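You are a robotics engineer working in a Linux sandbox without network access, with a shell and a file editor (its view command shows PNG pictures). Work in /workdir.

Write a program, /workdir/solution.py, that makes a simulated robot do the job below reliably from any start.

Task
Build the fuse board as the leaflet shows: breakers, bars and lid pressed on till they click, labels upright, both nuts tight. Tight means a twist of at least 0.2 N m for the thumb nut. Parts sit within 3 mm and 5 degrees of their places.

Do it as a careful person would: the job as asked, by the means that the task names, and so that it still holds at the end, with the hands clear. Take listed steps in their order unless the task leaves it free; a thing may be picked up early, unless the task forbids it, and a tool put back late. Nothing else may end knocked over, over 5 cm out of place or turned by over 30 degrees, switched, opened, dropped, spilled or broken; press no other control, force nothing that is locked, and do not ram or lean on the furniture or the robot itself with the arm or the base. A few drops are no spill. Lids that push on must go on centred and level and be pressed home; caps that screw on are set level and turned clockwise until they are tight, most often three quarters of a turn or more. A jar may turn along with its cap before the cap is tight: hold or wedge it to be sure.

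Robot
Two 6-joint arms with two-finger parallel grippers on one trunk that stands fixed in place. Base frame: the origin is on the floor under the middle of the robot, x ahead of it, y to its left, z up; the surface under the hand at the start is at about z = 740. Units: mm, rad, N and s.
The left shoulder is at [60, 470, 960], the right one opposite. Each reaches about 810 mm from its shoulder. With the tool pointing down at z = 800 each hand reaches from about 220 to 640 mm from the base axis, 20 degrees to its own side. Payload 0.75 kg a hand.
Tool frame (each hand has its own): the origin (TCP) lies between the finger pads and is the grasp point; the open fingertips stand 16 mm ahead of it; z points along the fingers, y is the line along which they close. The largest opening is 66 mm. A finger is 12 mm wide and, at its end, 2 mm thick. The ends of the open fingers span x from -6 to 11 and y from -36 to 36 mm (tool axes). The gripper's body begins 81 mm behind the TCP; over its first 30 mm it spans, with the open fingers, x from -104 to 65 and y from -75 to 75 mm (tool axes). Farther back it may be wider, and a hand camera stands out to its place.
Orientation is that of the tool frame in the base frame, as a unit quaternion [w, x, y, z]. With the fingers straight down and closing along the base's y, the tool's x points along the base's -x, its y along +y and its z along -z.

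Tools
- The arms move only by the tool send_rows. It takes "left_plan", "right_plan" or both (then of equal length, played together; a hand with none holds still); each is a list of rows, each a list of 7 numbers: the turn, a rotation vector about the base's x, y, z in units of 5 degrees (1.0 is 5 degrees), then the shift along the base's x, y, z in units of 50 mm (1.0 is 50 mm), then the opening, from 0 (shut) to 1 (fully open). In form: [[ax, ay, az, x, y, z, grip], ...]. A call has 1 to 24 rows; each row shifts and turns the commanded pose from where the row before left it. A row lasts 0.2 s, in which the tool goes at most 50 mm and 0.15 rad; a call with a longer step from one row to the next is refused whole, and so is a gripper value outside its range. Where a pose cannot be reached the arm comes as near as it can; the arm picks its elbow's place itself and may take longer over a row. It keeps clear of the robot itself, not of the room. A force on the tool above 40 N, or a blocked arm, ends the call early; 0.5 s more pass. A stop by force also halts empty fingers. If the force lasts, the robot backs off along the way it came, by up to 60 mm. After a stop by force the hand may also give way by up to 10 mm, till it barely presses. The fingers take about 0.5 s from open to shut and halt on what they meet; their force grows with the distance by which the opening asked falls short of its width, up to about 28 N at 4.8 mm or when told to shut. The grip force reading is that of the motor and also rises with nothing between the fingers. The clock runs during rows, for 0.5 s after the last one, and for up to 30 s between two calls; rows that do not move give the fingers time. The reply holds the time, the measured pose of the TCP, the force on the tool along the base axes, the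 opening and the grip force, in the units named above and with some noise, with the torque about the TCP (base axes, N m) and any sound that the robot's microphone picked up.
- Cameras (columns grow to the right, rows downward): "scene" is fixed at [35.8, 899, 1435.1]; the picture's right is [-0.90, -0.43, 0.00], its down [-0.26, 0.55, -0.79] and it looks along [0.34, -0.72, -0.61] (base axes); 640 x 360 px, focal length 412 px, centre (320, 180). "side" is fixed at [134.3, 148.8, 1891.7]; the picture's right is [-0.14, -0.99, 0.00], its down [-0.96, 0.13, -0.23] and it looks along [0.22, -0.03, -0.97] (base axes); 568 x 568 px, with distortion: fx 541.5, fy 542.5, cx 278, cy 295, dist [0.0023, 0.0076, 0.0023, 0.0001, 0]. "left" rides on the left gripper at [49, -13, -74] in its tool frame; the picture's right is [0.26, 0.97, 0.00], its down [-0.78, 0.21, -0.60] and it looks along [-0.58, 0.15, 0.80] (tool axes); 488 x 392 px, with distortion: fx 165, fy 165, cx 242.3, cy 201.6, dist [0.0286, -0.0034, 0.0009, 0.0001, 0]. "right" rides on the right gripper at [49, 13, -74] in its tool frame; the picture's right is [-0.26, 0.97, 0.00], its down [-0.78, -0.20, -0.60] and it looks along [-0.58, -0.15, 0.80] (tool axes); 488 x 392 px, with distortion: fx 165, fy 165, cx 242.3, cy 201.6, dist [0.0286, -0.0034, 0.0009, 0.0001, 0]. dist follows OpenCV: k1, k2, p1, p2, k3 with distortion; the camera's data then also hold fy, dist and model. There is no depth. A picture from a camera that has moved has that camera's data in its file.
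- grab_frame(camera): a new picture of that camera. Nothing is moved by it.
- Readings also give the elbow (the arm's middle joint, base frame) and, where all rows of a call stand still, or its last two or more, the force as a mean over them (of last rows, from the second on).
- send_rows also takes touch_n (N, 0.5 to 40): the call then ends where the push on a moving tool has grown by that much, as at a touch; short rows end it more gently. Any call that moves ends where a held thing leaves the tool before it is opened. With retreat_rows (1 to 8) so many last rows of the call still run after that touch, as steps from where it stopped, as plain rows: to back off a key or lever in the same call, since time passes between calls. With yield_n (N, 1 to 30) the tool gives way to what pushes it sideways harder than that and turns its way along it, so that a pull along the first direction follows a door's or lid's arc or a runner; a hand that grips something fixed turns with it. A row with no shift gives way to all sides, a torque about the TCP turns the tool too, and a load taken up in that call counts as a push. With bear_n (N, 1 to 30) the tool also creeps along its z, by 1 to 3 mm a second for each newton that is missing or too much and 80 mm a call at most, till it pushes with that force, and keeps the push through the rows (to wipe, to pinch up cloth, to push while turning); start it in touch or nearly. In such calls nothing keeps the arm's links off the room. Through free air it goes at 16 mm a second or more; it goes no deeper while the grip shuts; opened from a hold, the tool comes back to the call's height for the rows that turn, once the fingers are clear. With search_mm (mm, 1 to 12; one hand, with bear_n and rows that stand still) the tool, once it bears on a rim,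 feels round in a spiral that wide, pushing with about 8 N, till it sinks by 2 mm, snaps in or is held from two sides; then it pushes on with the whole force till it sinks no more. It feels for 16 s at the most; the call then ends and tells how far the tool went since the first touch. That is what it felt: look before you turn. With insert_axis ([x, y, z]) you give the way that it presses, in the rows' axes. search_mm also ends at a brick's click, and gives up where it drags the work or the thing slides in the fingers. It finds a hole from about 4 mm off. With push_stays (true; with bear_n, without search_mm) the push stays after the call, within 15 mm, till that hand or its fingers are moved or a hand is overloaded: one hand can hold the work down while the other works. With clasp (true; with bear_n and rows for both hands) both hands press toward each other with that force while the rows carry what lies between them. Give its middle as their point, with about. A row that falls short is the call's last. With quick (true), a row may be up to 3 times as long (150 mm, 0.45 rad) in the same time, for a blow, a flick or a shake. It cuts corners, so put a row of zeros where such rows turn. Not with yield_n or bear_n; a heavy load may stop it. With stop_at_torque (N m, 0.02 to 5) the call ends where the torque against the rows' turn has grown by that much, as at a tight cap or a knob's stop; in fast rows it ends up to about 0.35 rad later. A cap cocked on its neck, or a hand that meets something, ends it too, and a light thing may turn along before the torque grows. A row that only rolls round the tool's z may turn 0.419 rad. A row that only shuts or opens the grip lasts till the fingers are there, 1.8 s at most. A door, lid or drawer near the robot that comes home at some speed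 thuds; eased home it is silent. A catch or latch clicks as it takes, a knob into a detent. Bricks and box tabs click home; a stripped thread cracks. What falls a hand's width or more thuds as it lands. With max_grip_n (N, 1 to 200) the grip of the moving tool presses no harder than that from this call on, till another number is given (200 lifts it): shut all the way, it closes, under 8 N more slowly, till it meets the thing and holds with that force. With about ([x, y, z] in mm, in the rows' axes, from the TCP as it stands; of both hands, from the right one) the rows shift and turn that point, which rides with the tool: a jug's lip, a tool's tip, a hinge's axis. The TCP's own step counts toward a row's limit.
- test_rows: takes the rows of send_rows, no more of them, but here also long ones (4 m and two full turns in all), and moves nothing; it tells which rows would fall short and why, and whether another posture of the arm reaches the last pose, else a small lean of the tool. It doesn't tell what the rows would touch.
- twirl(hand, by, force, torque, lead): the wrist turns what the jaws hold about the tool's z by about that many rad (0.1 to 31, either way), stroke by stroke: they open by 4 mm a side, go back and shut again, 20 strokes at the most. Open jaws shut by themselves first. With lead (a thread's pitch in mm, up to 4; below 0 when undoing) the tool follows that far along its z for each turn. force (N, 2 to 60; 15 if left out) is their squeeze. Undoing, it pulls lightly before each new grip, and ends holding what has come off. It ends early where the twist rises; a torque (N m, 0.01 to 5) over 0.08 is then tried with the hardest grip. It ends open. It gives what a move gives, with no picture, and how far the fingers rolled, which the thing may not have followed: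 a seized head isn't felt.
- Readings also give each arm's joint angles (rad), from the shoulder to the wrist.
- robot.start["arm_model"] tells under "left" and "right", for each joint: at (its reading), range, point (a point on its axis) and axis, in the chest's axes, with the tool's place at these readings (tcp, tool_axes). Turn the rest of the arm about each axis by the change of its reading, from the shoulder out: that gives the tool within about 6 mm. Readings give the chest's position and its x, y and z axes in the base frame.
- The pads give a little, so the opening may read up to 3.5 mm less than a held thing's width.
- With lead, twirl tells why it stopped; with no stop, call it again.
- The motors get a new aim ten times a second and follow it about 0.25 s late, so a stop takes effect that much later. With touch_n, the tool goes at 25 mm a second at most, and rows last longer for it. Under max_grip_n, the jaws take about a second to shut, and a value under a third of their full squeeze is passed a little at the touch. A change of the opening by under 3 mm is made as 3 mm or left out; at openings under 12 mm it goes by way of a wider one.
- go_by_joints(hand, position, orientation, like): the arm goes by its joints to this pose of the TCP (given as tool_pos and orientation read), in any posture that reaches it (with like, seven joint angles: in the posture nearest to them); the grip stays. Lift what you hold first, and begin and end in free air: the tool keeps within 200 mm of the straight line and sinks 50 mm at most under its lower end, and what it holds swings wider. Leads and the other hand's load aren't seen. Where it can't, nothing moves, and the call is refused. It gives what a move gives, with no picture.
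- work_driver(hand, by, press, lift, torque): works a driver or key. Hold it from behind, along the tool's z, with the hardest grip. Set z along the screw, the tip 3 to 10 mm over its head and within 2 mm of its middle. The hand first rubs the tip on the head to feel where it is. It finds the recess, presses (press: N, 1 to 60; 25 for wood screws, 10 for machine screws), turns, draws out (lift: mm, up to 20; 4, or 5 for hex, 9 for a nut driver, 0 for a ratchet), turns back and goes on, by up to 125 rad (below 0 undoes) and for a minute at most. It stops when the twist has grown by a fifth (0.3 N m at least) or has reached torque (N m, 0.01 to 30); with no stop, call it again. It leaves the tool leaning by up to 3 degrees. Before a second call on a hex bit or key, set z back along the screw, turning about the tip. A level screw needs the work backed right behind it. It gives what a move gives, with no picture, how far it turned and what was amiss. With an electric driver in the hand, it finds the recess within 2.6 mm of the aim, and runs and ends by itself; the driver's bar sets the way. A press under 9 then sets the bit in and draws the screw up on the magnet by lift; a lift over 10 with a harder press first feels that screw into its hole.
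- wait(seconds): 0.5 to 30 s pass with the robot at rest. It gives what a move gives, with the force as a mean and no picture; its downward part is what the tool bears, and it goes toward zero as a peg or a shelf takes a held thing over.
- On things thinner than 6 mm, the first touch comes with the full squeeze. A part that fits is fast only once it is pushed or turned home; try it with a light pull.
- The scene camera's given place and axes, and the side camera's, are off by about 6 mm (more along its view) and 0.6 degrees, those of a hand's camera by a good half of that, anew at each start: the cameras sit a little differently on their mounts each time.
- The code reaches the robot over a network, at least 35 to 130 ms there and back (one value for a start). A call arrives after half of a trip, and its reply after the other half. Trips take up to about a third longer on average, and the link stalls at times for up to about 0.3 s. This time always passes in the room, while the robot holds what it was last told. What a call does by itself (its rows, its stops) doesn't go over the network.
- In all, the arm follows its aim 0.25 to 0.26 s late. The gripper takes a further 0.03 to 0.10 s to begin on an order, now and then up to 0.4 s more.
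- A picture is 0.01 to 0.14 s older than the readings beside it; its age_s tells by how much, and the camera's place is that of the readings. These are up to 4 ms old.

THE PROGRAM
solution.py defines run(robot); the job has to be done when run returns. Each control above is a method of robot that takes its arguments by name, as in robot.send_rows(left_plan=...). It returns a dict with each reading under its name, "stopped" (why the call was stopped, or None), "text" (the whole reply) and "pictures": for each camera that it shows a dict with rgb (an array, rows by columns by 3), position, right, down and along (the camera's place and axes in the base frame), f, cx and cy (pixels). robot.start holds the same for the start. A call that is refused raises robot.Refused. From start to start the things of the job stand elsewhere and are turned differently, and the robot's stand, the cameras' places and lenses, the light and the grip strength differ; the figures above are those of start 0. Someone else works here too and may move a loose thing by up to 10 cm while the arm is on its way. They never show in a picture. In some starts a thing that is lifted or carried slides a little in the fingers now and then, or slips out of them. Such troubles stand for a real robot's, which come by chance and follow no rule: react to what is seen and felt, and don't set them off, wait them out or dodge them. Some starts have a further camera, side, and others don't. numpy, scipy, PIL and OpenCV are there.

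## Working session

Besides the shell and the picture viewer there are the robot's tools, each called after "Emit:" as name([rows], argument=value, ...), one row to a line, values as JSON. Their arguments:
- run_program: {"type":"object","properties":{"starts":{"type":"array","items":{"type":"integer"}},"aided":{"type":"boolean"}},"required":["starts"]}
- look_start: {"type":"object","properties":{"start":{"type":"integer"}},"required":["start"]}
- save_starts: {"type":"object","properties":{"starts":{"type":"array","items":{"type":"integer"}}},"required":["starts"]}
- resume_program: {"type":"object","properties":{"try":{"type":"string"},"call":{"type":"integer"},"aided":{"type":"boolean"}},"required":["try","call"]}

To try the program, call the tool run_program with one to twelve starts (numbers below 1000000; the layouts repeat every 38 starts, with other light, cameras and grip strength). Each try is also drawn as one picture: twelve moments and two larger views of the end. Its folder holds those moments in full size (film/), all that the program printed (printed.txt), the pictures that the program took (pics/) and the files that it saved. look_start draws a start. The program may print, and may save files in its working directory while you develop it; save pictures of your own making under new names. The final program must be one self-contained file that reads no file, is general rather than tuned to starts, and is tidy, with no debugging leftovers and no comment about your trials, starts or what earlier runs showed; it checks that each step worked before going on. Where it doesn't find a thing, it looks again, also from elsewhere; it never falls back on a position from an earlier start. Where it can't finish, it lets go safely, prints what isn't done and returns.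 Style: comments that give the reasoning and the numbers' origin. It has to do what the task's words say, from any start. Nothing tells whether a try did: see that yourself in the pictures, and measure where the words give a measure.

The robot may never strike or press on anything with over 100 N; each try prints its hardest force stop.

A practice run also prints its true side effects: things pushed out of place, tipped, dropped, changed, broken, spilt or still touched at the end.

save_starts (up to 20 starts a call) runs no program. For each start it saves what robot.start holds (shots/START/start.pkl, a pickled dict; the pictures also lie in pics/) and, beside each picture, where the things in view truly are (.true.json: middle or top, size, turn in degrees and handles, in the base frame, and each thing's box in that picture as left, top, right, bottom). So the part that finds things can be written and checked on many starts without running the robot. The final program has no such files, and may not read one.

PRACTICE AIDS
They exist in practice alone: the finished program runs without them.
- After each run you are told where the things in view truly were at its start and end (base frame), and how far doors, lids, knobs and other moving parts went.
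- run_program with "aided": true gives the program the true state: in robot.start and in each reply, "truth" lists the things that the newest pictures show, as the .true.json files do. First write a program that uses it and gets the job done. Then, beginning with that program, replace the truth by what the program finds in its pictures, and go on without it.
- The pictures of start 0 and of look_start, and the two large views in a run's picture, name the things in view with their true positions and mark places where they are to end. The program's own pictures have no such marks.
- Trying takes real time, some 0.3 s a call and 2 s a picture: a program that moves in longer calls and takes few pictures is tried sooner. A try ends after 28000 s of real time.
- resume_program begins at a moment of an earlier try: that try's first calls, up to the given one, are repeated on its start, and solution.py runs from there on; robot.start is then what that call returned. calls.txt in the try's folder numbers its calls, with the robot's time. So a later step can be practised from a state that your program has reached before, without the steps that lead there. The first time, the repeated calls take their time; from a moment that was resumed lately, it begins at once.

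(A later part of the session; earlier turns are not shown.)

View /workdir/v/a.png

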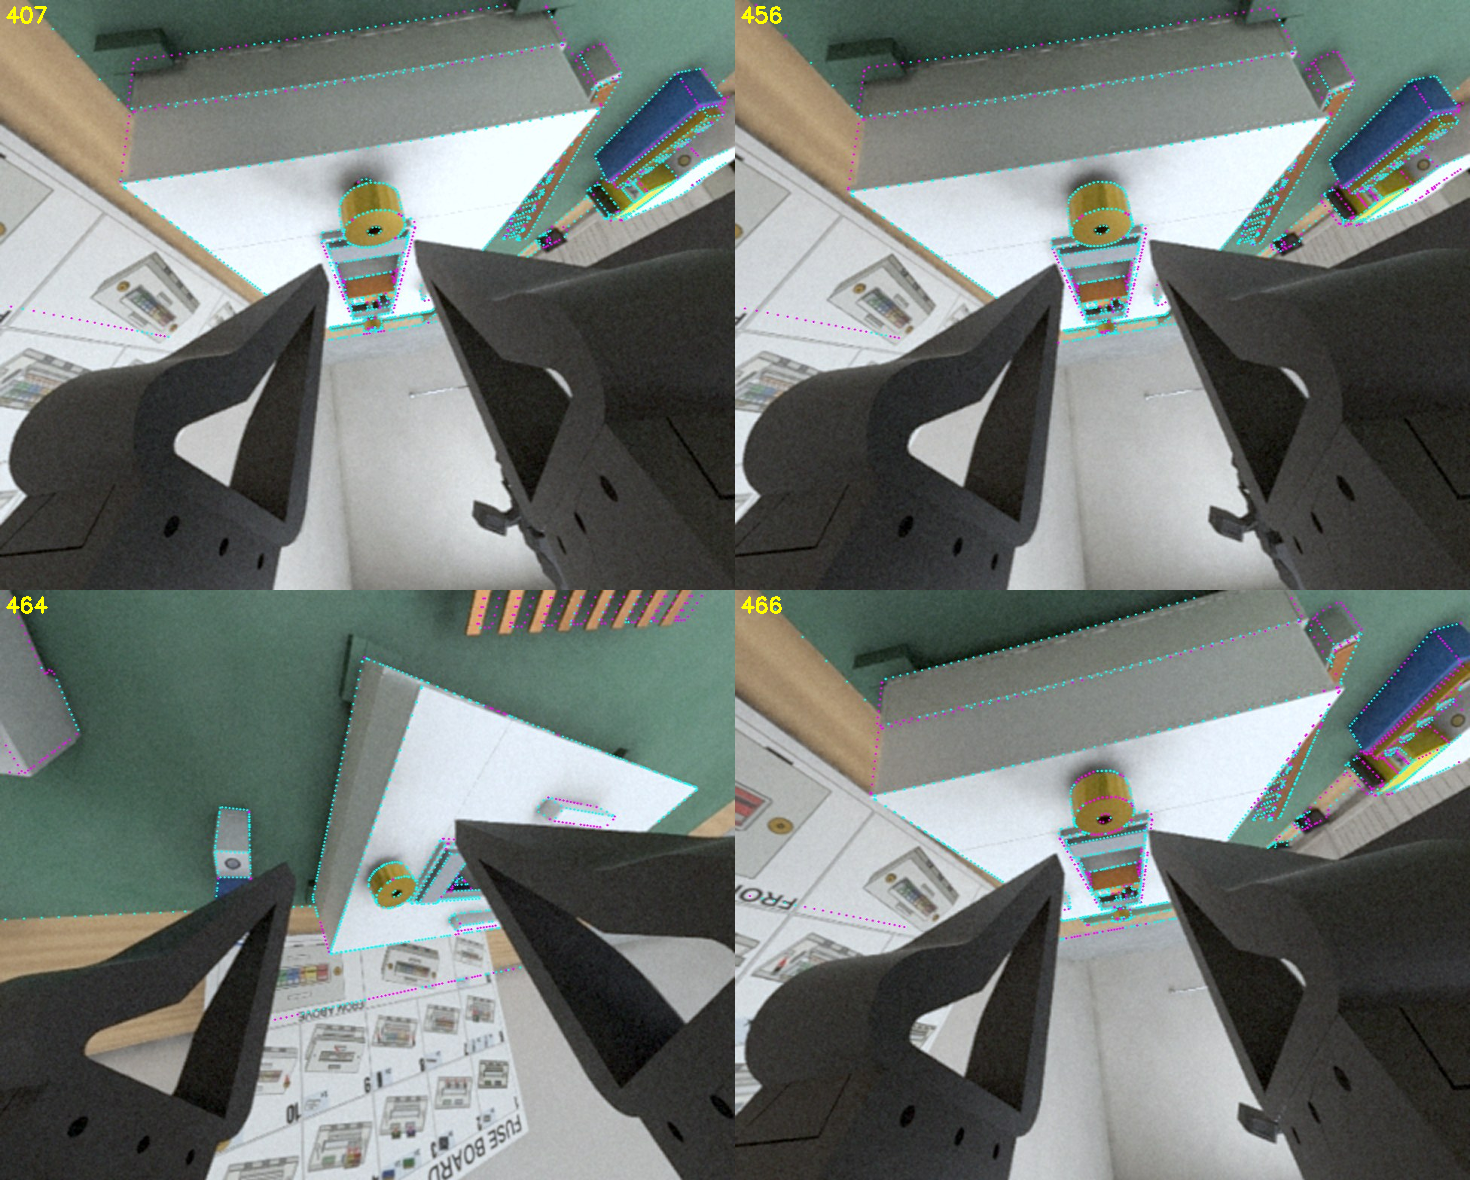

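```bash
cd /workdir; wc -l src/*; cat src/50_motion*
```

```text
    84 src/10_base.py
   118 src/20_shape.py
   128 src/25_parts.py
   286 src/30_sight.py
   133 src/35_belief.py
   119 src/40_arm.py
   193 src/45_scene.py
   317 src/47_find.py
    67 src/48_room.py
   210 src/50_motion.py
   253 src/60_plan.py
   823 src/70_job.py
  2731 total


# ---------------------------------------------------------------- moving an arm

# A joint trails its command by this much (rad) for friction, whichever way it last went.
FRICTION = np.array([2.8, 21, 7, 2.6, 4, 3.9]) * 1e-3
# The joints' stiffness in N m / rad, from how the force reading grows as the command goes beyond a touch.
STIFFNESS = np.array([190, 330, 280, 95, 46, 13])
# The shoulder's range ends just beyond this.
SHOULDER_END = 1.215


class Trouble(Exception):
    """Something went otherwise than planned; the step in hand is looked at afresh."""


class Stop(Trouble):
    """The robot has ended a move for the force that it felt."""


def eased(path, lengths):
    """Rows along a path whose legs take so many rows each at full speed. The first and last go at half speed."""
    way = np.r_[0, np.cumsum(lengths + 1e-9)]
    steps = np.ones(int(np.ceil(way[-1] + 0.9)))
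    steps[[0, -1]] = 0.5
    marks = np.cumsum(steps) / steps.sum() * way[-1]
    return np.stack([np.interp(marks, way, column) for column in path.T], 1)


class Arm:
    """Drives one hand. The commands lead the wanted joint angles by what sag and friction will take off them."""

    def __init__(self, robot, scene, name):
        self.robot, self.scene, self.name = robot, scene, name
        self.hand, self.tool = scene.hands[name], scene.hands[name].tool
        self.way, self.bias, self.grip, self.clicks = np.zeros(6), np.zeros(6), 1.0, 0
        self.in_step, self.free = False, False
        self.note(robot.start)
        self.aim = self.tool.q + self.sag(self.tool.q)

    def note(self, reply):
        # The tool's pose is read more finely than the joints are.
        rough = read_joints(reply, self.name)
        self.tool.q = np.clip(self.tool.solve(read_pose(reply, self.name)), rough - 0.02, rough + 0.02)
        self.reply, self.hand.opening = reply, reply[self.name + '_opening']
        # A catch snaps as it takes, and pops as it lets go.
        snap, pop = (bool(re.search('heard.*' + sound, reply['text'])) for sound in ('snap', 'pop'))
        self.clicks += snap
        self.scene.caught += snap - pop

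    def call(self, control, **arguments):
        try:
            self.note(getattr(self.robot, control)(**arguments))
        except self.robot.Refused as refusal:
            raise Trouble(f'{control} was refused: {refusal}')

    def sag(self, q):
        """What the arm's weight takes off each joint, as measured: in mrad, by levers in units of 100 mm."""
        T, axes, points = self.tool.chain(q)
        lever = lambda joint, point: np.cross(point - points[joint], -Z) @ axes[joint] / 100
        elbow, wrist, tip = points[2], points[3], T[:3, 3]
        return 1e-3 * np.array([0, -31.9 - 11 * lever(1, elbow) + 5.3 * lever(1, wrist), 11.8 - 5.8 * lever(2, wrist),
                                -4 * lever(3, tip), -0.5 - 3.1 * lever(4, tip), 1])

    def sync(self):
        """Rows only add to the command, which is unknown at the start and after a stop; this sets it outright."""
        T = self.tool.chain(self.aim)[0]
        x, y, z, w = Rotation.from_matrix(T[:3, :3]).as_quat()
        self.call('go_by_joints', hand=self.name, position=T[:3, 3].tolist(), orientation=[w, x, y, z],
                  like=np.insert(self.aim, 2, 0).tolist())
        self.in_step = True

    def send(self, aims, opening=None):
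        """Plays commanded joint angles, one a row."""
        T = self.tool.chain(np.vstack([self.aim, aims]))[0]
        rows = np.c_[turn_of(T[1:, :3, :3] @ T[:-1, :3, :3].swapaxes(1, 2)) / (5 * DEG),
                     np.diff(T[:, :3, 3], axis=0) / 50,
                     np.full(len(aims), self.grip if opening is None else min(opening / OPEN, 1))]
        for first in range(0, len(rows), 24):
            part = rows[first:first + 24]
            quick = bool(norm(part[:, :3], axis=1).max() * 5 * DEG > 0.148)
            self.call('send_rows', **{self.name + '_plan': part.tolist()}, quick=quick)
            self.aim, self.grip = aims[first + len(part) - 1], part[-1, 6]
            if self.reply['stopped'] or 'out of reach' in self.reply['text']:
                self.aim, self.in_step = self.tool.q + self.sag(self.tool.q), False
                why = self.reply['stopped'] or 'out of reach'
                raise (Stop if 'force' in why else Trouble)(f'the {self.name} arm fell short: {why}')

    def follow(self, path, speed=42, pause=0, rest=1, opening=None, force=np.zeros(3), touch=False):
        """Takes the joints along a path of readings, at speed mm a row, with some still rows before and after.
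        Unless the hand may touch something, it learns from where they come to rest."""
        start, path = self.tool.q, np.vstack([self.tool.q, path])
        T = self.tool.chain(path)[0]
        turns = norm(turn_of(T[1:, :3, :3] @ T[:-1, :3, :3].swapaxes(1, 2)), axis=1)
        shifts, tilts = (norm(np.diff(T[:, :3, k], axis=0), axis=1) for k in (3, 2))
        # Turns count as so many mm a rad. The light last joint may go fastest.
        lengths = shifts, 350 * tilts, 165 * turns, np.abs(np.diff(path, axis=0) * (260, 260, 260, 200, 200, 150)).max(1)
        wanted = eased(path, np.max(lengths, 0) / speed)
        # What the last command had beyond the model is kept in the joints that go on the same way.
        aims, way, lead = [], self.way, self.aim - start - self.sag(start) - self.bias - FRICTION * self.way
        lead, self.free = np.clip(lead, -0.008, 0.008) * self.free, False
        for q, step in zip(wanted, np.diff(wanted, axis=0, prepend=[start])):
            self.way = np.clip(self.way + step / 0.001, -1, 1)
            lead = lead * np.where(np.abs(step) > 0.0005, 0.8, 1) * (np.abs(self.way + way) > 0.5)
            aims.append(q + self.sag(q) + self.bias + FRICTION * self.way + lead + self.strain(q, force))
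        self.send(self.within_limits(np.array([self.aim] * pause + aims + aims[-1:] * rest)), opening)
        self.free = self.in_step and not touch
        if self.free:
            gone = np.minimum(np.abs(self.tool.q - start) / 0.004, 1) * np.abs(self.way)
            self.bias += 0.1 * gone * np.clip(wanted[-1] + lead - self.tool.q, -0.006, 0.006) - 0.01 * self.bias

    def within_limits(self, aims):
        """Halves rows that would go further than a row may: 50 mm, and 0.45 rad if it is quick."""
        aims[:, 1] = np.minimum(aims[:, 1], SHOULDER_END)
        for _ in range(5):
            T = self.tool.chain(np.vstack([self.aim, aims]))[0]
            steps = np.array([gap(a, b) for a, b in zip(T, T[1:])])
            long = np.flatnonzero((norm(steps[:, :3], axis=1) > 49.5) | (norm(steps[:, 3:], axis=1) > 0.44))
            if not len(long):
                return aims
            aims = np.insert(aims, long, (np.vstack([self.aim, aims])[long] + aims[long]) / 2, 0)
        raise Trouble(f'the {self.name} arm has no smooth way there')

    def straight(self, A, B):
        """Joint readings along the straight way from one true pose to another."""
        step = gap(A, B)
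        count = int(max(norm(step[:3]) / 6, norm(step[3:]) / 0.04)) + 1
        return self.tool.joints(nudged(A, np.outer(np.arange(1, count + 1) / count, step)))

    def reaches(self, T):
        """Whether a pose is nearly within the limits, or at least no further beyond them than the hand is now."""
        return self.tool.margin(self.tool.joints(T)) > min(-0.12, self.tool.margin(self.tool.q) - 0.02)

    def line(self, *stops, speed=20, **options):
        path = np.vstack([self.straight(A, B) for A, B in zip([self.tool.T, *stops], stops)])
        if not self.reaches(stops[-1]) or np.abs(np.diff(path, axis=0)).max(initial=0) > 1:
            raise Trouble(f'the {self.name} arm can not reach there')
        self.follow(path, speed, **options)

    def settle(self, T):
        """Goes straight to T, and once more if friction has left the hand over 2 mm off."""
        self.line(T, speed=10)
        if norm(gap(self.tool.T, T)[:3]) > 2:
            self.line(T, speed=10)

    def outline(self):
        """Balls round the open hand and what it holds, in the tool's frame."""
        held = self.hand.held
        if held is None:
            return balls_at(OPEN), RADII
        skin = place(held.local, held.shape.skin)
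        return np.vstack([balls_at(self.hand.opening), skin]), np.r_[RADII, np.zeros(len(skin), int)]

    def above(self, T, room, least, way=Z):
        """The first pose over T, by least mm or more, with room all round; or the last that the arm reaches."""
        heights = np.arange(0, 160, 5)
        poses, (points, radii) = shifted(T, np.outer(heights, way)), self.outline()
        enough = (room.headroom(place(poses, points), radii, 10) > 5) & (heights >= least)
        beyond = self.tool.margin(self.tool.joints(poses[1:])) < -0.06
        return poses[(enough | np.r_[beyond, True]).argmax()]

    def travel(self, T, sky, opening=None):
        """Goes straight up, across by the joints, and straight down to T. The shoulder lifts it over what is high."""
        if not self.reaches(T):
            raise Trouble(f'the {self.name} arm can not reach there')
        if not self.in_step:
            self.line(self.above(self.tool.T, sky, 0))
            self.sync()
        start, (points, radii) = self.tool.T, self.outline()
        ends = np.array([self.above(start, sky, 0), self.above(T, sky, 0)])
        way, lifts = np.linspace(*self.tool.joints(ends), 25), np.outer(np.arange(0, 0.5, 0.025), np.eye(6)[1])
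        poses = self.tool.at(way[:, None] - lifts).reshape(-1, 4, 4)
        needed = lifts[np.minimum(sky.headroom(place(poses, points), radii, 10), 3).reshape(25, -1).argmax(1)]
        needed = (needed - 0.03 * np.abs(np.arange(25) - np.arange(25)[:, None])[..., None]).max(1)
        way[1:-1] -= needed[1:-1]
        self.follow(np.vstack([self.straight(start, ends[0]), way, self.straight(ends[1], T)]),
                    34 if self.hand.held else 44, opening=opening)
        # Friction alone seldom leaves the hand this far off: the command may not be what it is thought to be.
        if norm(gap(self.tool.T, T)[:3]) > 6:
            self.bias /= 2
            with contextlib.suppress(Trouble):
                self.sync()

    def strain(self, q, force):
        """By how much the commands must lead the joints for the pads to push with a force."""
        T, axes, points = self.tool.chain(q)
        return dot(np.array(axes), np.cross(place(T, PADS) - points, force)) / 1000 / STIFFNESS

    def press(self, T, force, rows=3, rest=1):
        """Pushes straight down at pose T. A command that merely lay lower would also push sideways, and slide."""
        q, self.free = self.tool.joints(T), False
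        self.way = np.clip((self.tool.joints(shifted(T, -Z * 3)) - q) / 0.001, -1, 1) * (force > 0)
        aim = q + self.sag(q) + self.bias + FRICTION * self.way + self.strain(q, -Z * force)
        self.send(self.within_limits(np.vstack([np.linspace(self.aim, aim, rows + 1)[1:]] + [aim] * rest)))

    @property
    def load(self):
        return norm(self.reply[self.name + '_contact_force'])

    @property
    def twist(self):
        """The torque on the hand against a turn that is clockwise from above."""
        return self.reply[self.name + '_wrist_torque'][2]

    def jaws(self, opening):
        self.send(np.tile(self.aim, (2, 1)), opening)

    def look(self):
        picture = self.robot.grab_frame(camera=self.name)['pictures'][self.name]
        return self.scene.see(self.hand, picture)
```

```bash
cd /workdir; cat src/70_job*  | head -420
```

```text
# ---------------------------------------------------------------- the job

# By kind, in mm over the seat: where it is lined up; for each rim on its way, where it can catch on it and below
# which it is past it; and where the fingers must have room to let it go. Then whether it clicks.
Fit = collections.namedtuple('Fit', 'over rims loose clicks')
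FITS = {'grommet': Fit(45, [(23, 16)], 2, False), 'comb': Fit(42, [(8.3, 6)], 6, True),
        'sleeve': Fit(75, [(53, 49)], 2, False), 'cover': Fit(45, [(13, 6.5)], 2, False),
        'nut': Fit(35, [(10.6, 9.6)], 8, False), 'lid': Fit(36, [(5.1, 8)], 2, True),
        **{kind: Fit(34, [(8.8, 6.5)], 3, True) for kind in ('neutral', 'earth')},
        **{kind: Fit(85, [(33.3, 28), (7.4, 7.4)], 2, True) for kind in MODULES}}
# A module passes its first rim this far aside, clear of its neighbour and of the comb's trough.
MODULE_ASIDE = np.array([2, -3, 0])
# And it is seated a little shy of its neighbour, which it would else shove along the rail.
MODULE_SHY = np.array([0, -0.5, 0])
# Breakers click at about 20 N, the bars, the comb and the lid at 25 N. Friction in the joints takes a third off
# these pushes, and the robot stops by itself at 40 N.
PUSHES = 12, 20, 28, 36, 44, 52
# Shut on nothing, the jaws read less than this; the thinnest hold is 7 mm.
EMPTY = 3
# The nuts' thread: its pitch in mm, and the turns from where a nut stands on its end till it is tight.
PITCH, NUT_TURNS = 1.2, 6.1
# At full stretch the arms are too weak to click a bar in. They are strong enough if the housing is no further
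# ahead than this, and either in front of the robot's middle or at least so far to one side.
NEAR_X, NEAR_Y = 530, 100
# The places on the mat at which the first pictures are aimed, then those for a further search.
SURVEY = ([('right', x, y) for x, y in ((0, -400), (-200, -400), (-200, -180), (-40, -200))]
          + [('left', x, y) for x, y in ((-70, 60), (-200, 70), (-200, 330), (0, 330))])
BEAT = np.array([(x, y, 0) for x in (-220, -70, 80) for y in (-400, -250, -90, 70, 230, 390)], float)


def way_out(T):
    """As near to straight up as the open fingers can go without brushing what is between them."""
    return unit(Z - T[:3, 1] * T[2, 1])


def groove_shade(view, grommet):
    """How bright the middle of a grommet's top is beside its flanges: 1.05 or more, but 0.85 in the groove that
    only its underside has."""
    strips = np.array([[(x, y, 22.4) for y in range(-8, 9)] for x in (-4.2, 0, 4.2)])
    left, middle, right = view.read(view.project(place(grommet.T, strips))).mean(2)
    return np.median(2 * (middle + 0.5) / (left + right + 1))


def goes_hard(nut):
    """Three signs will do once a nut has had its turns. Before that, the joints' friction may feign some."""
    return nut.signs >= (3 if nut.turns > NUT_TURNS + 0.12 else 15)


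def misfit(part, seat):
    """How far a part is from its seat: across and upward in mm, and in degrees."""
    shift = part.middle - place(seat.T, part.shape.middle)
    return norm(shift[:2]), shift[2], norm(gap(nearest_alike(part.kind, part.T, seat.T), seat.T)[3:]) / DEG


class Job:
    def __init__(self, robot):
        self.robot, self.scene = robot, Scene(robot.start)
        self.belief, self.housing = self.scene.belief, self.scene.housing
        self.arms = {name: Arm(robot, self.scene, name) for name in self.scene.hands}
        self.parked, self.in_hand, self.chances, self.listening = set(), None, 0, False

    @property
    def sky(self):
        """The room for long moves: above all that may stand on the table."""
        return Room(self.scene.hazards + [Thing('clutter', np.eye(4))])

    @property
    def clicked(self):
        """Whether the click that is listened for has been heard."""
        return self.listening and any(arm.clicks for arm in self.arms.values())

    def listen(self, listening):
        self.listening = listening
        for arm in self.arms.values():
            arm.clicks = 0

    # ------------------------------------------------------------ moving about

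    def park(self, arm):
        if arm.name not in self.parked:
            arm.travel(self.scene.base.T @ pose(DOWN, (300, -450 * arm.tool.side, 1030)), self.sky, OPEN)
            self.parked.add(arm.name)

    def use(self, name):
        """An arm to work with, once the other is out of its way."""
        self.park(self.arms['left' if name == 'right' else 'right'])
        self.parked.discard(name)
        return self.arms[name]

    # ------------------------------------------------------------ looking

    def view_from(self, point, sight, charge, name=None):
        """Takes a hand, the named one if it can, to where a point lies at sight in its frame. Returns its arm."""
        planner = Planner(self.scene)
        wanted = [other == name if name else other not in self.parked for other in planner.names]
        name, T = planner.pointing(point, sight, OPEN, charge - np.c_[wanted] * (20 if name else 2))
        arm = self.use(name)
        arm.travel(T, self.sky, OPEN)
        return arm

    def view_of(self, point, heading, name=None):
        """A view from 180 mm above, with the camera facing about that way."""
        return self.view_from(point, Z * 180, 3 * ATTITUDES[:, :2, 0] @ (np.cos(heading), np.sin(heading)), name)

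    def view_aslant(self, point, name=None):
        """A close view between the open fingers, about 50 degrees off the vertical."""
        sight = np.array([-35, 0, 55])
        return self.view_from(point, sight, 25 * np.abs(ATTITUDES[:, 2] @ unit(sight) + 0.65), name)

    def survey(self):
        scene, shots, evidence = self.scene, [], []
        for name, arm in self.arms.items():
            scene.see(arm.hand, self.robot.start['pictures'][name])
            arm.sync()
        for name, x, y in SURVEY:
            arm = self.view_of(np.array([x, y, 0]), 0, name)
            picture = self.robot.grab_frame(camera=arm.name)['pictures'][arm.name]
            scene.see(arm.hand, picture)
            shots.append((arm.hand, arm.tool.q, picture))
        # The first pictures are fitted once more with all that the later ones taught about the arms.
        for hand, q, picture in shots:
            hand.tool.q = q
            view = scene.see(hand, picture).view
            view.freeze()
            evidence.append(Evidence(view))
        for arm in self.arms.values():
            arm.note(arm.reply)
        scene.surveyed = True
        Search(scene, evidence).find(scene.parts)
        self.seek(scene.parts, np.array([80, -330, 0]), 3, evidence)

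    def seek(self, parts, near, views, evidence=()):
        """Looks for lost parts from ever new places, beginning near a point."""
        evidence, near = list(evidence), np.zeros(3) if near is None else near * (1, 1, 0)
        places = [near, near] + 2 * list(BEAT[np.argsort(norm(BEAT - near, axis=1))])
        for k, point in enumerate(places[:views]):
            if all(part.local is not None for part in parts):
                return
            try:
                view = self.view_of(point, 2.4 * k + dice.normal(0, 0.3)).look().view
            except Trouble:
                continue
            view.freeze()
            evidence.append(Evidence(view))
            if len(evidence) > 1:
                Search(self.scene, evidence[-4:], fallen=True).find(self.scene.lost)

    def retrieve(self, part):
        """Seeks a lost part where it was last seen, then where it may have been taken for another, then all over."""
        self.seek([part], part.last, 2)
        for other in self.scene.loose:
            if part.local is None and other.local is not None and TELLTALE[other.kind] == TELLTALE[part.kind]:
                with contextlib.suppress(Trouble):
                    self.revisit(other)
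                self.seek([other], other.last, 2)
        self.seek([part], part.last, 2 + 2 * len(BEAT))

    def search(self, view, unknown):
        """A search in one view for some parts, with all other things in their places."""
        search = Search(self.scene, [Evidence(view)], fallen=True)
        search.explain([thing for thing in self.scene.things if thing not in unknown])
        return search

    def look(self, arm):
        """Takes a picture. Parts that are lost, or have gone from their places, are sought in it."""
        edges = arm.look()
        doubtful = [part for part in self.scene.loose if part is not self.in_hand
                    and edges.agreement(part)[1] < 0.25 * edges.agreement(part)[0] - 5]
        if doubtful or self.scene.lost:
            search = self.search(edges.view, doubtful)
            for part in doubtful:
                if search.judge(part)[0] < -CLEAR_GAIN:
                    part.lose()
            search.find(self.scene.lost, (0.55,))
        return edges

    def confirm(self, part, edges, *guesses):
        """Seeks a part in a picture: where it is thought to be, then at some other poses, then all over."""
        search = self.search(edges.view, [part])
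        if part.local is None:
            return search.find([part])
        T, before = part.T, self.belief.memory()
        share, (gain, area, _, _) = edge_share(part, edges.agreement(part)), search.judge(part)
        plausible = gain > 0 and (search.likeliest(part) == T).all()
        # A nut's paint tells little of how it lies, and its round outline fits half of its edges any way up.
        if part.kind == 'nut' and share < 0.75 and gain > -CLEAR_GAIN:
            if search.take(part, [T, *guesses, *search.tumbled(part)], 0.55):
                return
            self.belief.recall(before)
        if plausible and share > 0.5:
            return
        # With its paint there but few of its edges, it stays where it is unless it fits clearly better elsewhere.
        least = share + 0.08 if plausible and gain > 0.25 * area and share > 0.25 else 0
        part.lose()
        if not any(search.judge(Thing(part.kind, guess))[0] > 0 and search.take(part, [guess], max(least, 0.45))
                   for guess in (T, *guesses)):
            search.find([part], sorted({max(bar, least) for bar in BARS}, reverse=True))
        if least and part.local is None:
            self.belief.recall(before)

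    def revisit(self, part):
        """Goes to look at a part. Tells whether it is where it was thought to be."""
        T = part.T
        self.belief.loosen(part, spreads(2, 3))
        self.confirm(part, self.look(self.view_of(part.middle, dice.uniform(0, 7))))
        return part.local is not None and norm(gap(T, nearest_alike(part.kind, part.T, T)) / spreads(4, 8)) < 1

    def check_hold(self, arm):
        """Looks how the part now lies in the fingers. That it has slid far is believed only if it fits clearly better."""
        part, belief = arm.hand.held, self.belief
        if arm.hand.opening < EMPTY:
            raise Trouble(f'the {part.kind} is no longer in the hand')
        belief.loosen(part, spreads((0.7, 0.2, 0.7), (0.6, 1.2, 0.6)), PADS)
        edges = self.look(arm)
        (shown, matched), before = edges.agreement(part), belief.memory()
        if matched < 0.6 * shown:
            belief.loosen(part, spreads((5, 1.5, 5), (3, 9, 3)), PADS)
            belief.seek(edges.view, self.scene.things, [part], 0.8)
            shown, again = belief.fit([edges.view], self.scene.things, [part])[0].agreement(part)
            if again < max(1.5 * matched + 5, 0.45 * shown):
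                belief.recall(before)
        return edges.view

    def touched(self, arm):
        """A push bends the arm in ways that its readings don't tell. The mat can slide, and the housing on it."""
        self.belief.loosen(arm.tool, np.repeat([0, 0.003], 6))
        self.belief.loosen(self.scene.base, spreads((0.4, 0.4, 0), (0, 0, 0.04)))
        self.belief.loosen(self.housing, spreads((0.3, 0.3, 0), (0, 0, 0.1)))

    # ------------------------------------------------------------ picking and placing

    def grip(self, arm, thing, grasp, width, room, shut=0):
        """Comes down from above to a grasp on a thing, which is so wide there, and shuts the jaws."""
        T = thing.T @ grasp
        # The spare room is shared between the fingers' insides and outsides, where the thing's own teeth may be.
        extras = (0, 2, 4, 7, 10)[:1 + room.leeway(T[None], np.array([min(width + PLAY, OPEN)]))[0]]
        extra = max(e for e in extras if not e or clear_of(thing.shape, grasp[None], width + PLAY + 2 * e)[0])
        opening, height = width + PLAY + extra, (arm.tool.T - T)[:3, 3] @ way_out(T)
        arm.line(shifted(T, way_out(T) * 0.75 * height), speed=10, opening=opening)
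        arm.settle(T)
        blocked = norm(gap(arm.tool.T, T)[:3]) > 4.5
        if not blocked:
            arm.jaws(shut)
        # The pads give by up to 3.5 mm.
        if blocked or not -5 < arm.hand.opening - width < 3:
            self.withdraw(arm, opening, room)
            raise Trouble('the fingers missed their hold')

    def withdraw(self, arm, opening, room):
        arm.jaws(opening)
        arm.line(arm.above(arm.tool.T, room, HOVER, way_out(arm.tool.T)), speed=16)

    def pick(self, leg):
        arm, part = self.use(leg.hand), leg.part
        part.local = leg.start
        # Unless this leg works, another grasp is liked better next time.
        part.failed.append((leg.hand, leg.grasp))
        T = part.T @ leg.grasp
        arm.travel(arm.above(T, Planner(self.scene, part).room, HOVER, way_out(T)), self.sky, OPEN)
        self.belief.loosen(part, spreads((2, 2, 0), (0, 0, 3)))
        self.confirm(part, self.look(arm))
        if part.local is not None:
            part.local = nearest_alike(part.kind, part.T, leg.start)
        if part.local is None or (np.abs(gap(T, part.T @ leg.grasp)) > spreads(10, 12)).any():
            raise Trouble(f'the {part.kind} is not where it was')
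        room = Planner(self.scene, part).room
        self.grip(arm, part, leg.grasp, leg.width, room)
        # The jaws bring the part to their middle and square to the pads; along them it stays as it lay.
        planned, axis = leg.grasp @ pose(p=PADS), leg.grasp[:3, 1]
        shift, turn = gap(planned, inv(part.T) @ arm.tool.T @ pose(p=PADS)).reshape(2, 3)
        part.local = pose(p=PADS) @ inv(nudged(planned, np.r_[shift - axis * (axis @ shift), axis * (axis @ turn)]))
        part.parent, arm.hand.held = arm.tool, part
        self.belief.admit(part, spreads((0.8, 0.4, 0.8), (0.6, 1, 0.6)), PADS)
        return arm, room

    def release(self, arm, room, spare):
        part = arm.hand.held
        with contextlib.suppress(Stop):
            arm.press(arm.tool.T, 0, rows=2, rest=0)
        part.local, part.parent, arm.hand.held = part.T, self.scene.bench, None
        self.belief.admit(part, spreads(1.5, 3))
        self.withdraw(arm, arm.hand.opening + spare, room)

    def put(self, arm, spot, room):
        part = arm.hand.held
        arm.travel(arm.above(spot @ inv(part.local), room, 25), self.sky)
        self.check_hold(arm)
        if Planner(self.scene, part).room.headroom(place(spot, part.shape.skin), 0, 0) < -3:
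            raise Trouble(f'the place for the {part.kind} is taken')
        arm.line(*shifted(spot, np.outer((15, -1.5), Z)) @ inv(part.local), speed=9, touch=True)
        if part.middle[2] - place(spot, part.shape.middle)[2] > 5:
            raise Trouble(f'something is under the {part.kind}')
        self.release(arm, room, PLAY + 4)
        part.local = room.settle(part.shape, SET_DOWN.get(part.kind, UPRIGHT), part.T[None])[0]
        self.belief.admit(part, RESTING)

    def carry(self, leg):
        """Takes a part to another place on the mat."""
        before, self.in_hand = self.in_hand, leg.part
        try:
            arm, room = self.pick(leg)
            self.put(arm, leg.goal, room)
            leg.part.failed.pop()
        finally:
            self.in_hand = before

    def set_aside(self, parts, point):
        """Takes the first of some parts that can be moved away from a point. Tells whether there was one."""
        for part in parts:
            try:
                leg = Planner(self.scene, part).leg_aside(point)
            except Trouble:
                continue
            self.carry(leg)
            return True
        return False

    def recover(self):
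        """Frees the hands: a part that has fallen counts as lost, one that is still held is put down.
        If it has turned in the fingers, they may have room only when it is let go a little above the mat."""
        for h, arm in enumerate(self.arms.values()):
            for height in (0, 0, 4, 8, 12):
                part = arm.hand.held
                if part is None or self.clicked:
                    break
                with contextlib.suppress(Trouble):
                    arm.jaws(0)
                    if arm.hand.opening < EMPTY:
                        part.lose()
                        arm.hand.held = None
                        break
                    planner, so_far = Planner(self.scene, part), np.where(np.arange(2) == h, 0, np.inf)[:, None]
                    grasp, width = inv(part.local)[None], np.array([arm.hand.opening])
                    self.put(arm, planner.any_spot(grasp, width, so_far, part.middle, height)[2], planner.room)
            self.let_go(arm)

    def let_go(self, arm):
        """Lowers a part that could not be put down properly onto whatever is under it, and opens the hand."""
        part = arm.hand.held
        if part:
            room = Planner(self.scene, part).room
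            height = room.headroom(place(part.T, part.shape.skin), 0, 0)
            with contextlib.suppress(Trouble):
                arm.line(shifted(arm.tool.T, -Z * max(height, 0)), speed=9, touch=True)
            with contextlib.suppress(Trouble):
                self.release(arm, room, PLAY + 2)

    def make_room(self, part, seat):
        """Moves a loose part that keeps the fingers from this one or from its seat, or else just the nearest."""
        if not self.revisit(part):
            raise Trouble(f'the {part.kind} is not where it was')
        planner, fit = Planner(self.scene, part), FITS[part.kind]
        seats = shifted(seat.T, Z * fit.loose) @ ways_round(part.kind)
        poses, rise = (planner.starts(), HOVER) if planner.can_hold(seats, fit.over) else (seats, fit.over)
        point, freeing = place(poses[0], part.shape.middle), []
        others = sorted((other for other in self.scene.loose if other is not part),
                        key=lambda other: other.shape.outside(place(inv(other.T), point)[None])[0])[:5]
        for other in others:
            T, other.local = other.local, None
            freeing += [other] * int(Planner(self.scene, part).can_hold(poses, rise))
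            other.local = T
        if not self.set_aside(freeing + others * (poses is not seats), point):
            raise Trouble(f'no hand can bring the {part.kind} to its seat')

    # ------------------------------------------------------------ sliding the mat

    def way_to(self, goal):
        """The level shift that takes the mat's origin to a place given in the base frame."""
        return place(self.scene.base.T, goal) * (1, 1, 0)

    def drag(self, arm, handle, grasp, goal):
        """Drags the mat by a thing on it, with a look after each step. The soft joints have to be led by a pull,
        which grows till the mat follows, at 15 to 20 N. A push downward keeps the housing between its stops."""
        base, way, pull = self.scene.base, unit(self.way_to(goal)), 8
        # The housing has about 3 mm of play between its stops.
        self.belief.loosen(self.housing, spreads((2, 2, 0), (0, 0, 0.3)))
        for _ in range(24):
            left, start = self.way_to(goal), arm.tool.T
            if left @ way < 8 or norm(left) < 14 or pull > 40:
                return
            step = unit(left) * min(norm(left), 15)
            try:
                arm.line(shifted(handle.T @ grasp, step), speed=5, force=unit(step) * pull - Z * 9, touch=True)
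            finally:
                moved = (arm.tool.T - start)[:3, 3] * (1, 1, 0)
                base.local = shifted(base.local, -moved)
                self.belief.loosen(base, spreads((0.3, 0.3, 0), (0, 0, 0.05)) * (norm(moved) + 3), handle.middle)
                self.touched(arm)
                arm.look()
            pull += 4 * ((left - self.way_to(goal)) @ unit(step) < 0.5 * norm(step))

    def slide(self, handle, goal):
        """Takes hold of a thing that is fast on the mat, and slides the mat; what is beside it stays behind.
        Tells whether a hand could set about it."""
        scene, planner = self.scene, Planner(self.scene)
        cost, name, grasp, width = Planner(scene, handle).haul(self.way_to(goal))
        if not np.isfinite(cost):
            return False
        arm, T = self.use(name), handle.T @ grasp
        arm.travel(arm.above(T, planner.room, HOVER, way_out(T)), self.sky, OPEN)
        self.look(arm)
        self.grip(arm, handle, grasp, width, planner.room)
        staying = [scene.table, scene.leaflet] + scene.beside_mat
        for thing in staying:
            thing.fix_to(scene.base)
        try:
            self.drag(arm, handle, grasp, goal)
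            arm.press(arm.tool.T, 0, rest=0)
        finally:
            for thing in staying:
                thing.fix_to(scene.bench)
            self.withdraw(arm, width + PLAY + 2, Planner(scene).room)
        self.belief.loosen(self.housing, spreads((1, 1, 0), (0, 0, 0.4)))
        self.look(arm)
        for part in staying[2:]:
            if part.local is not None:
                self.revisit(part)
        return True
```

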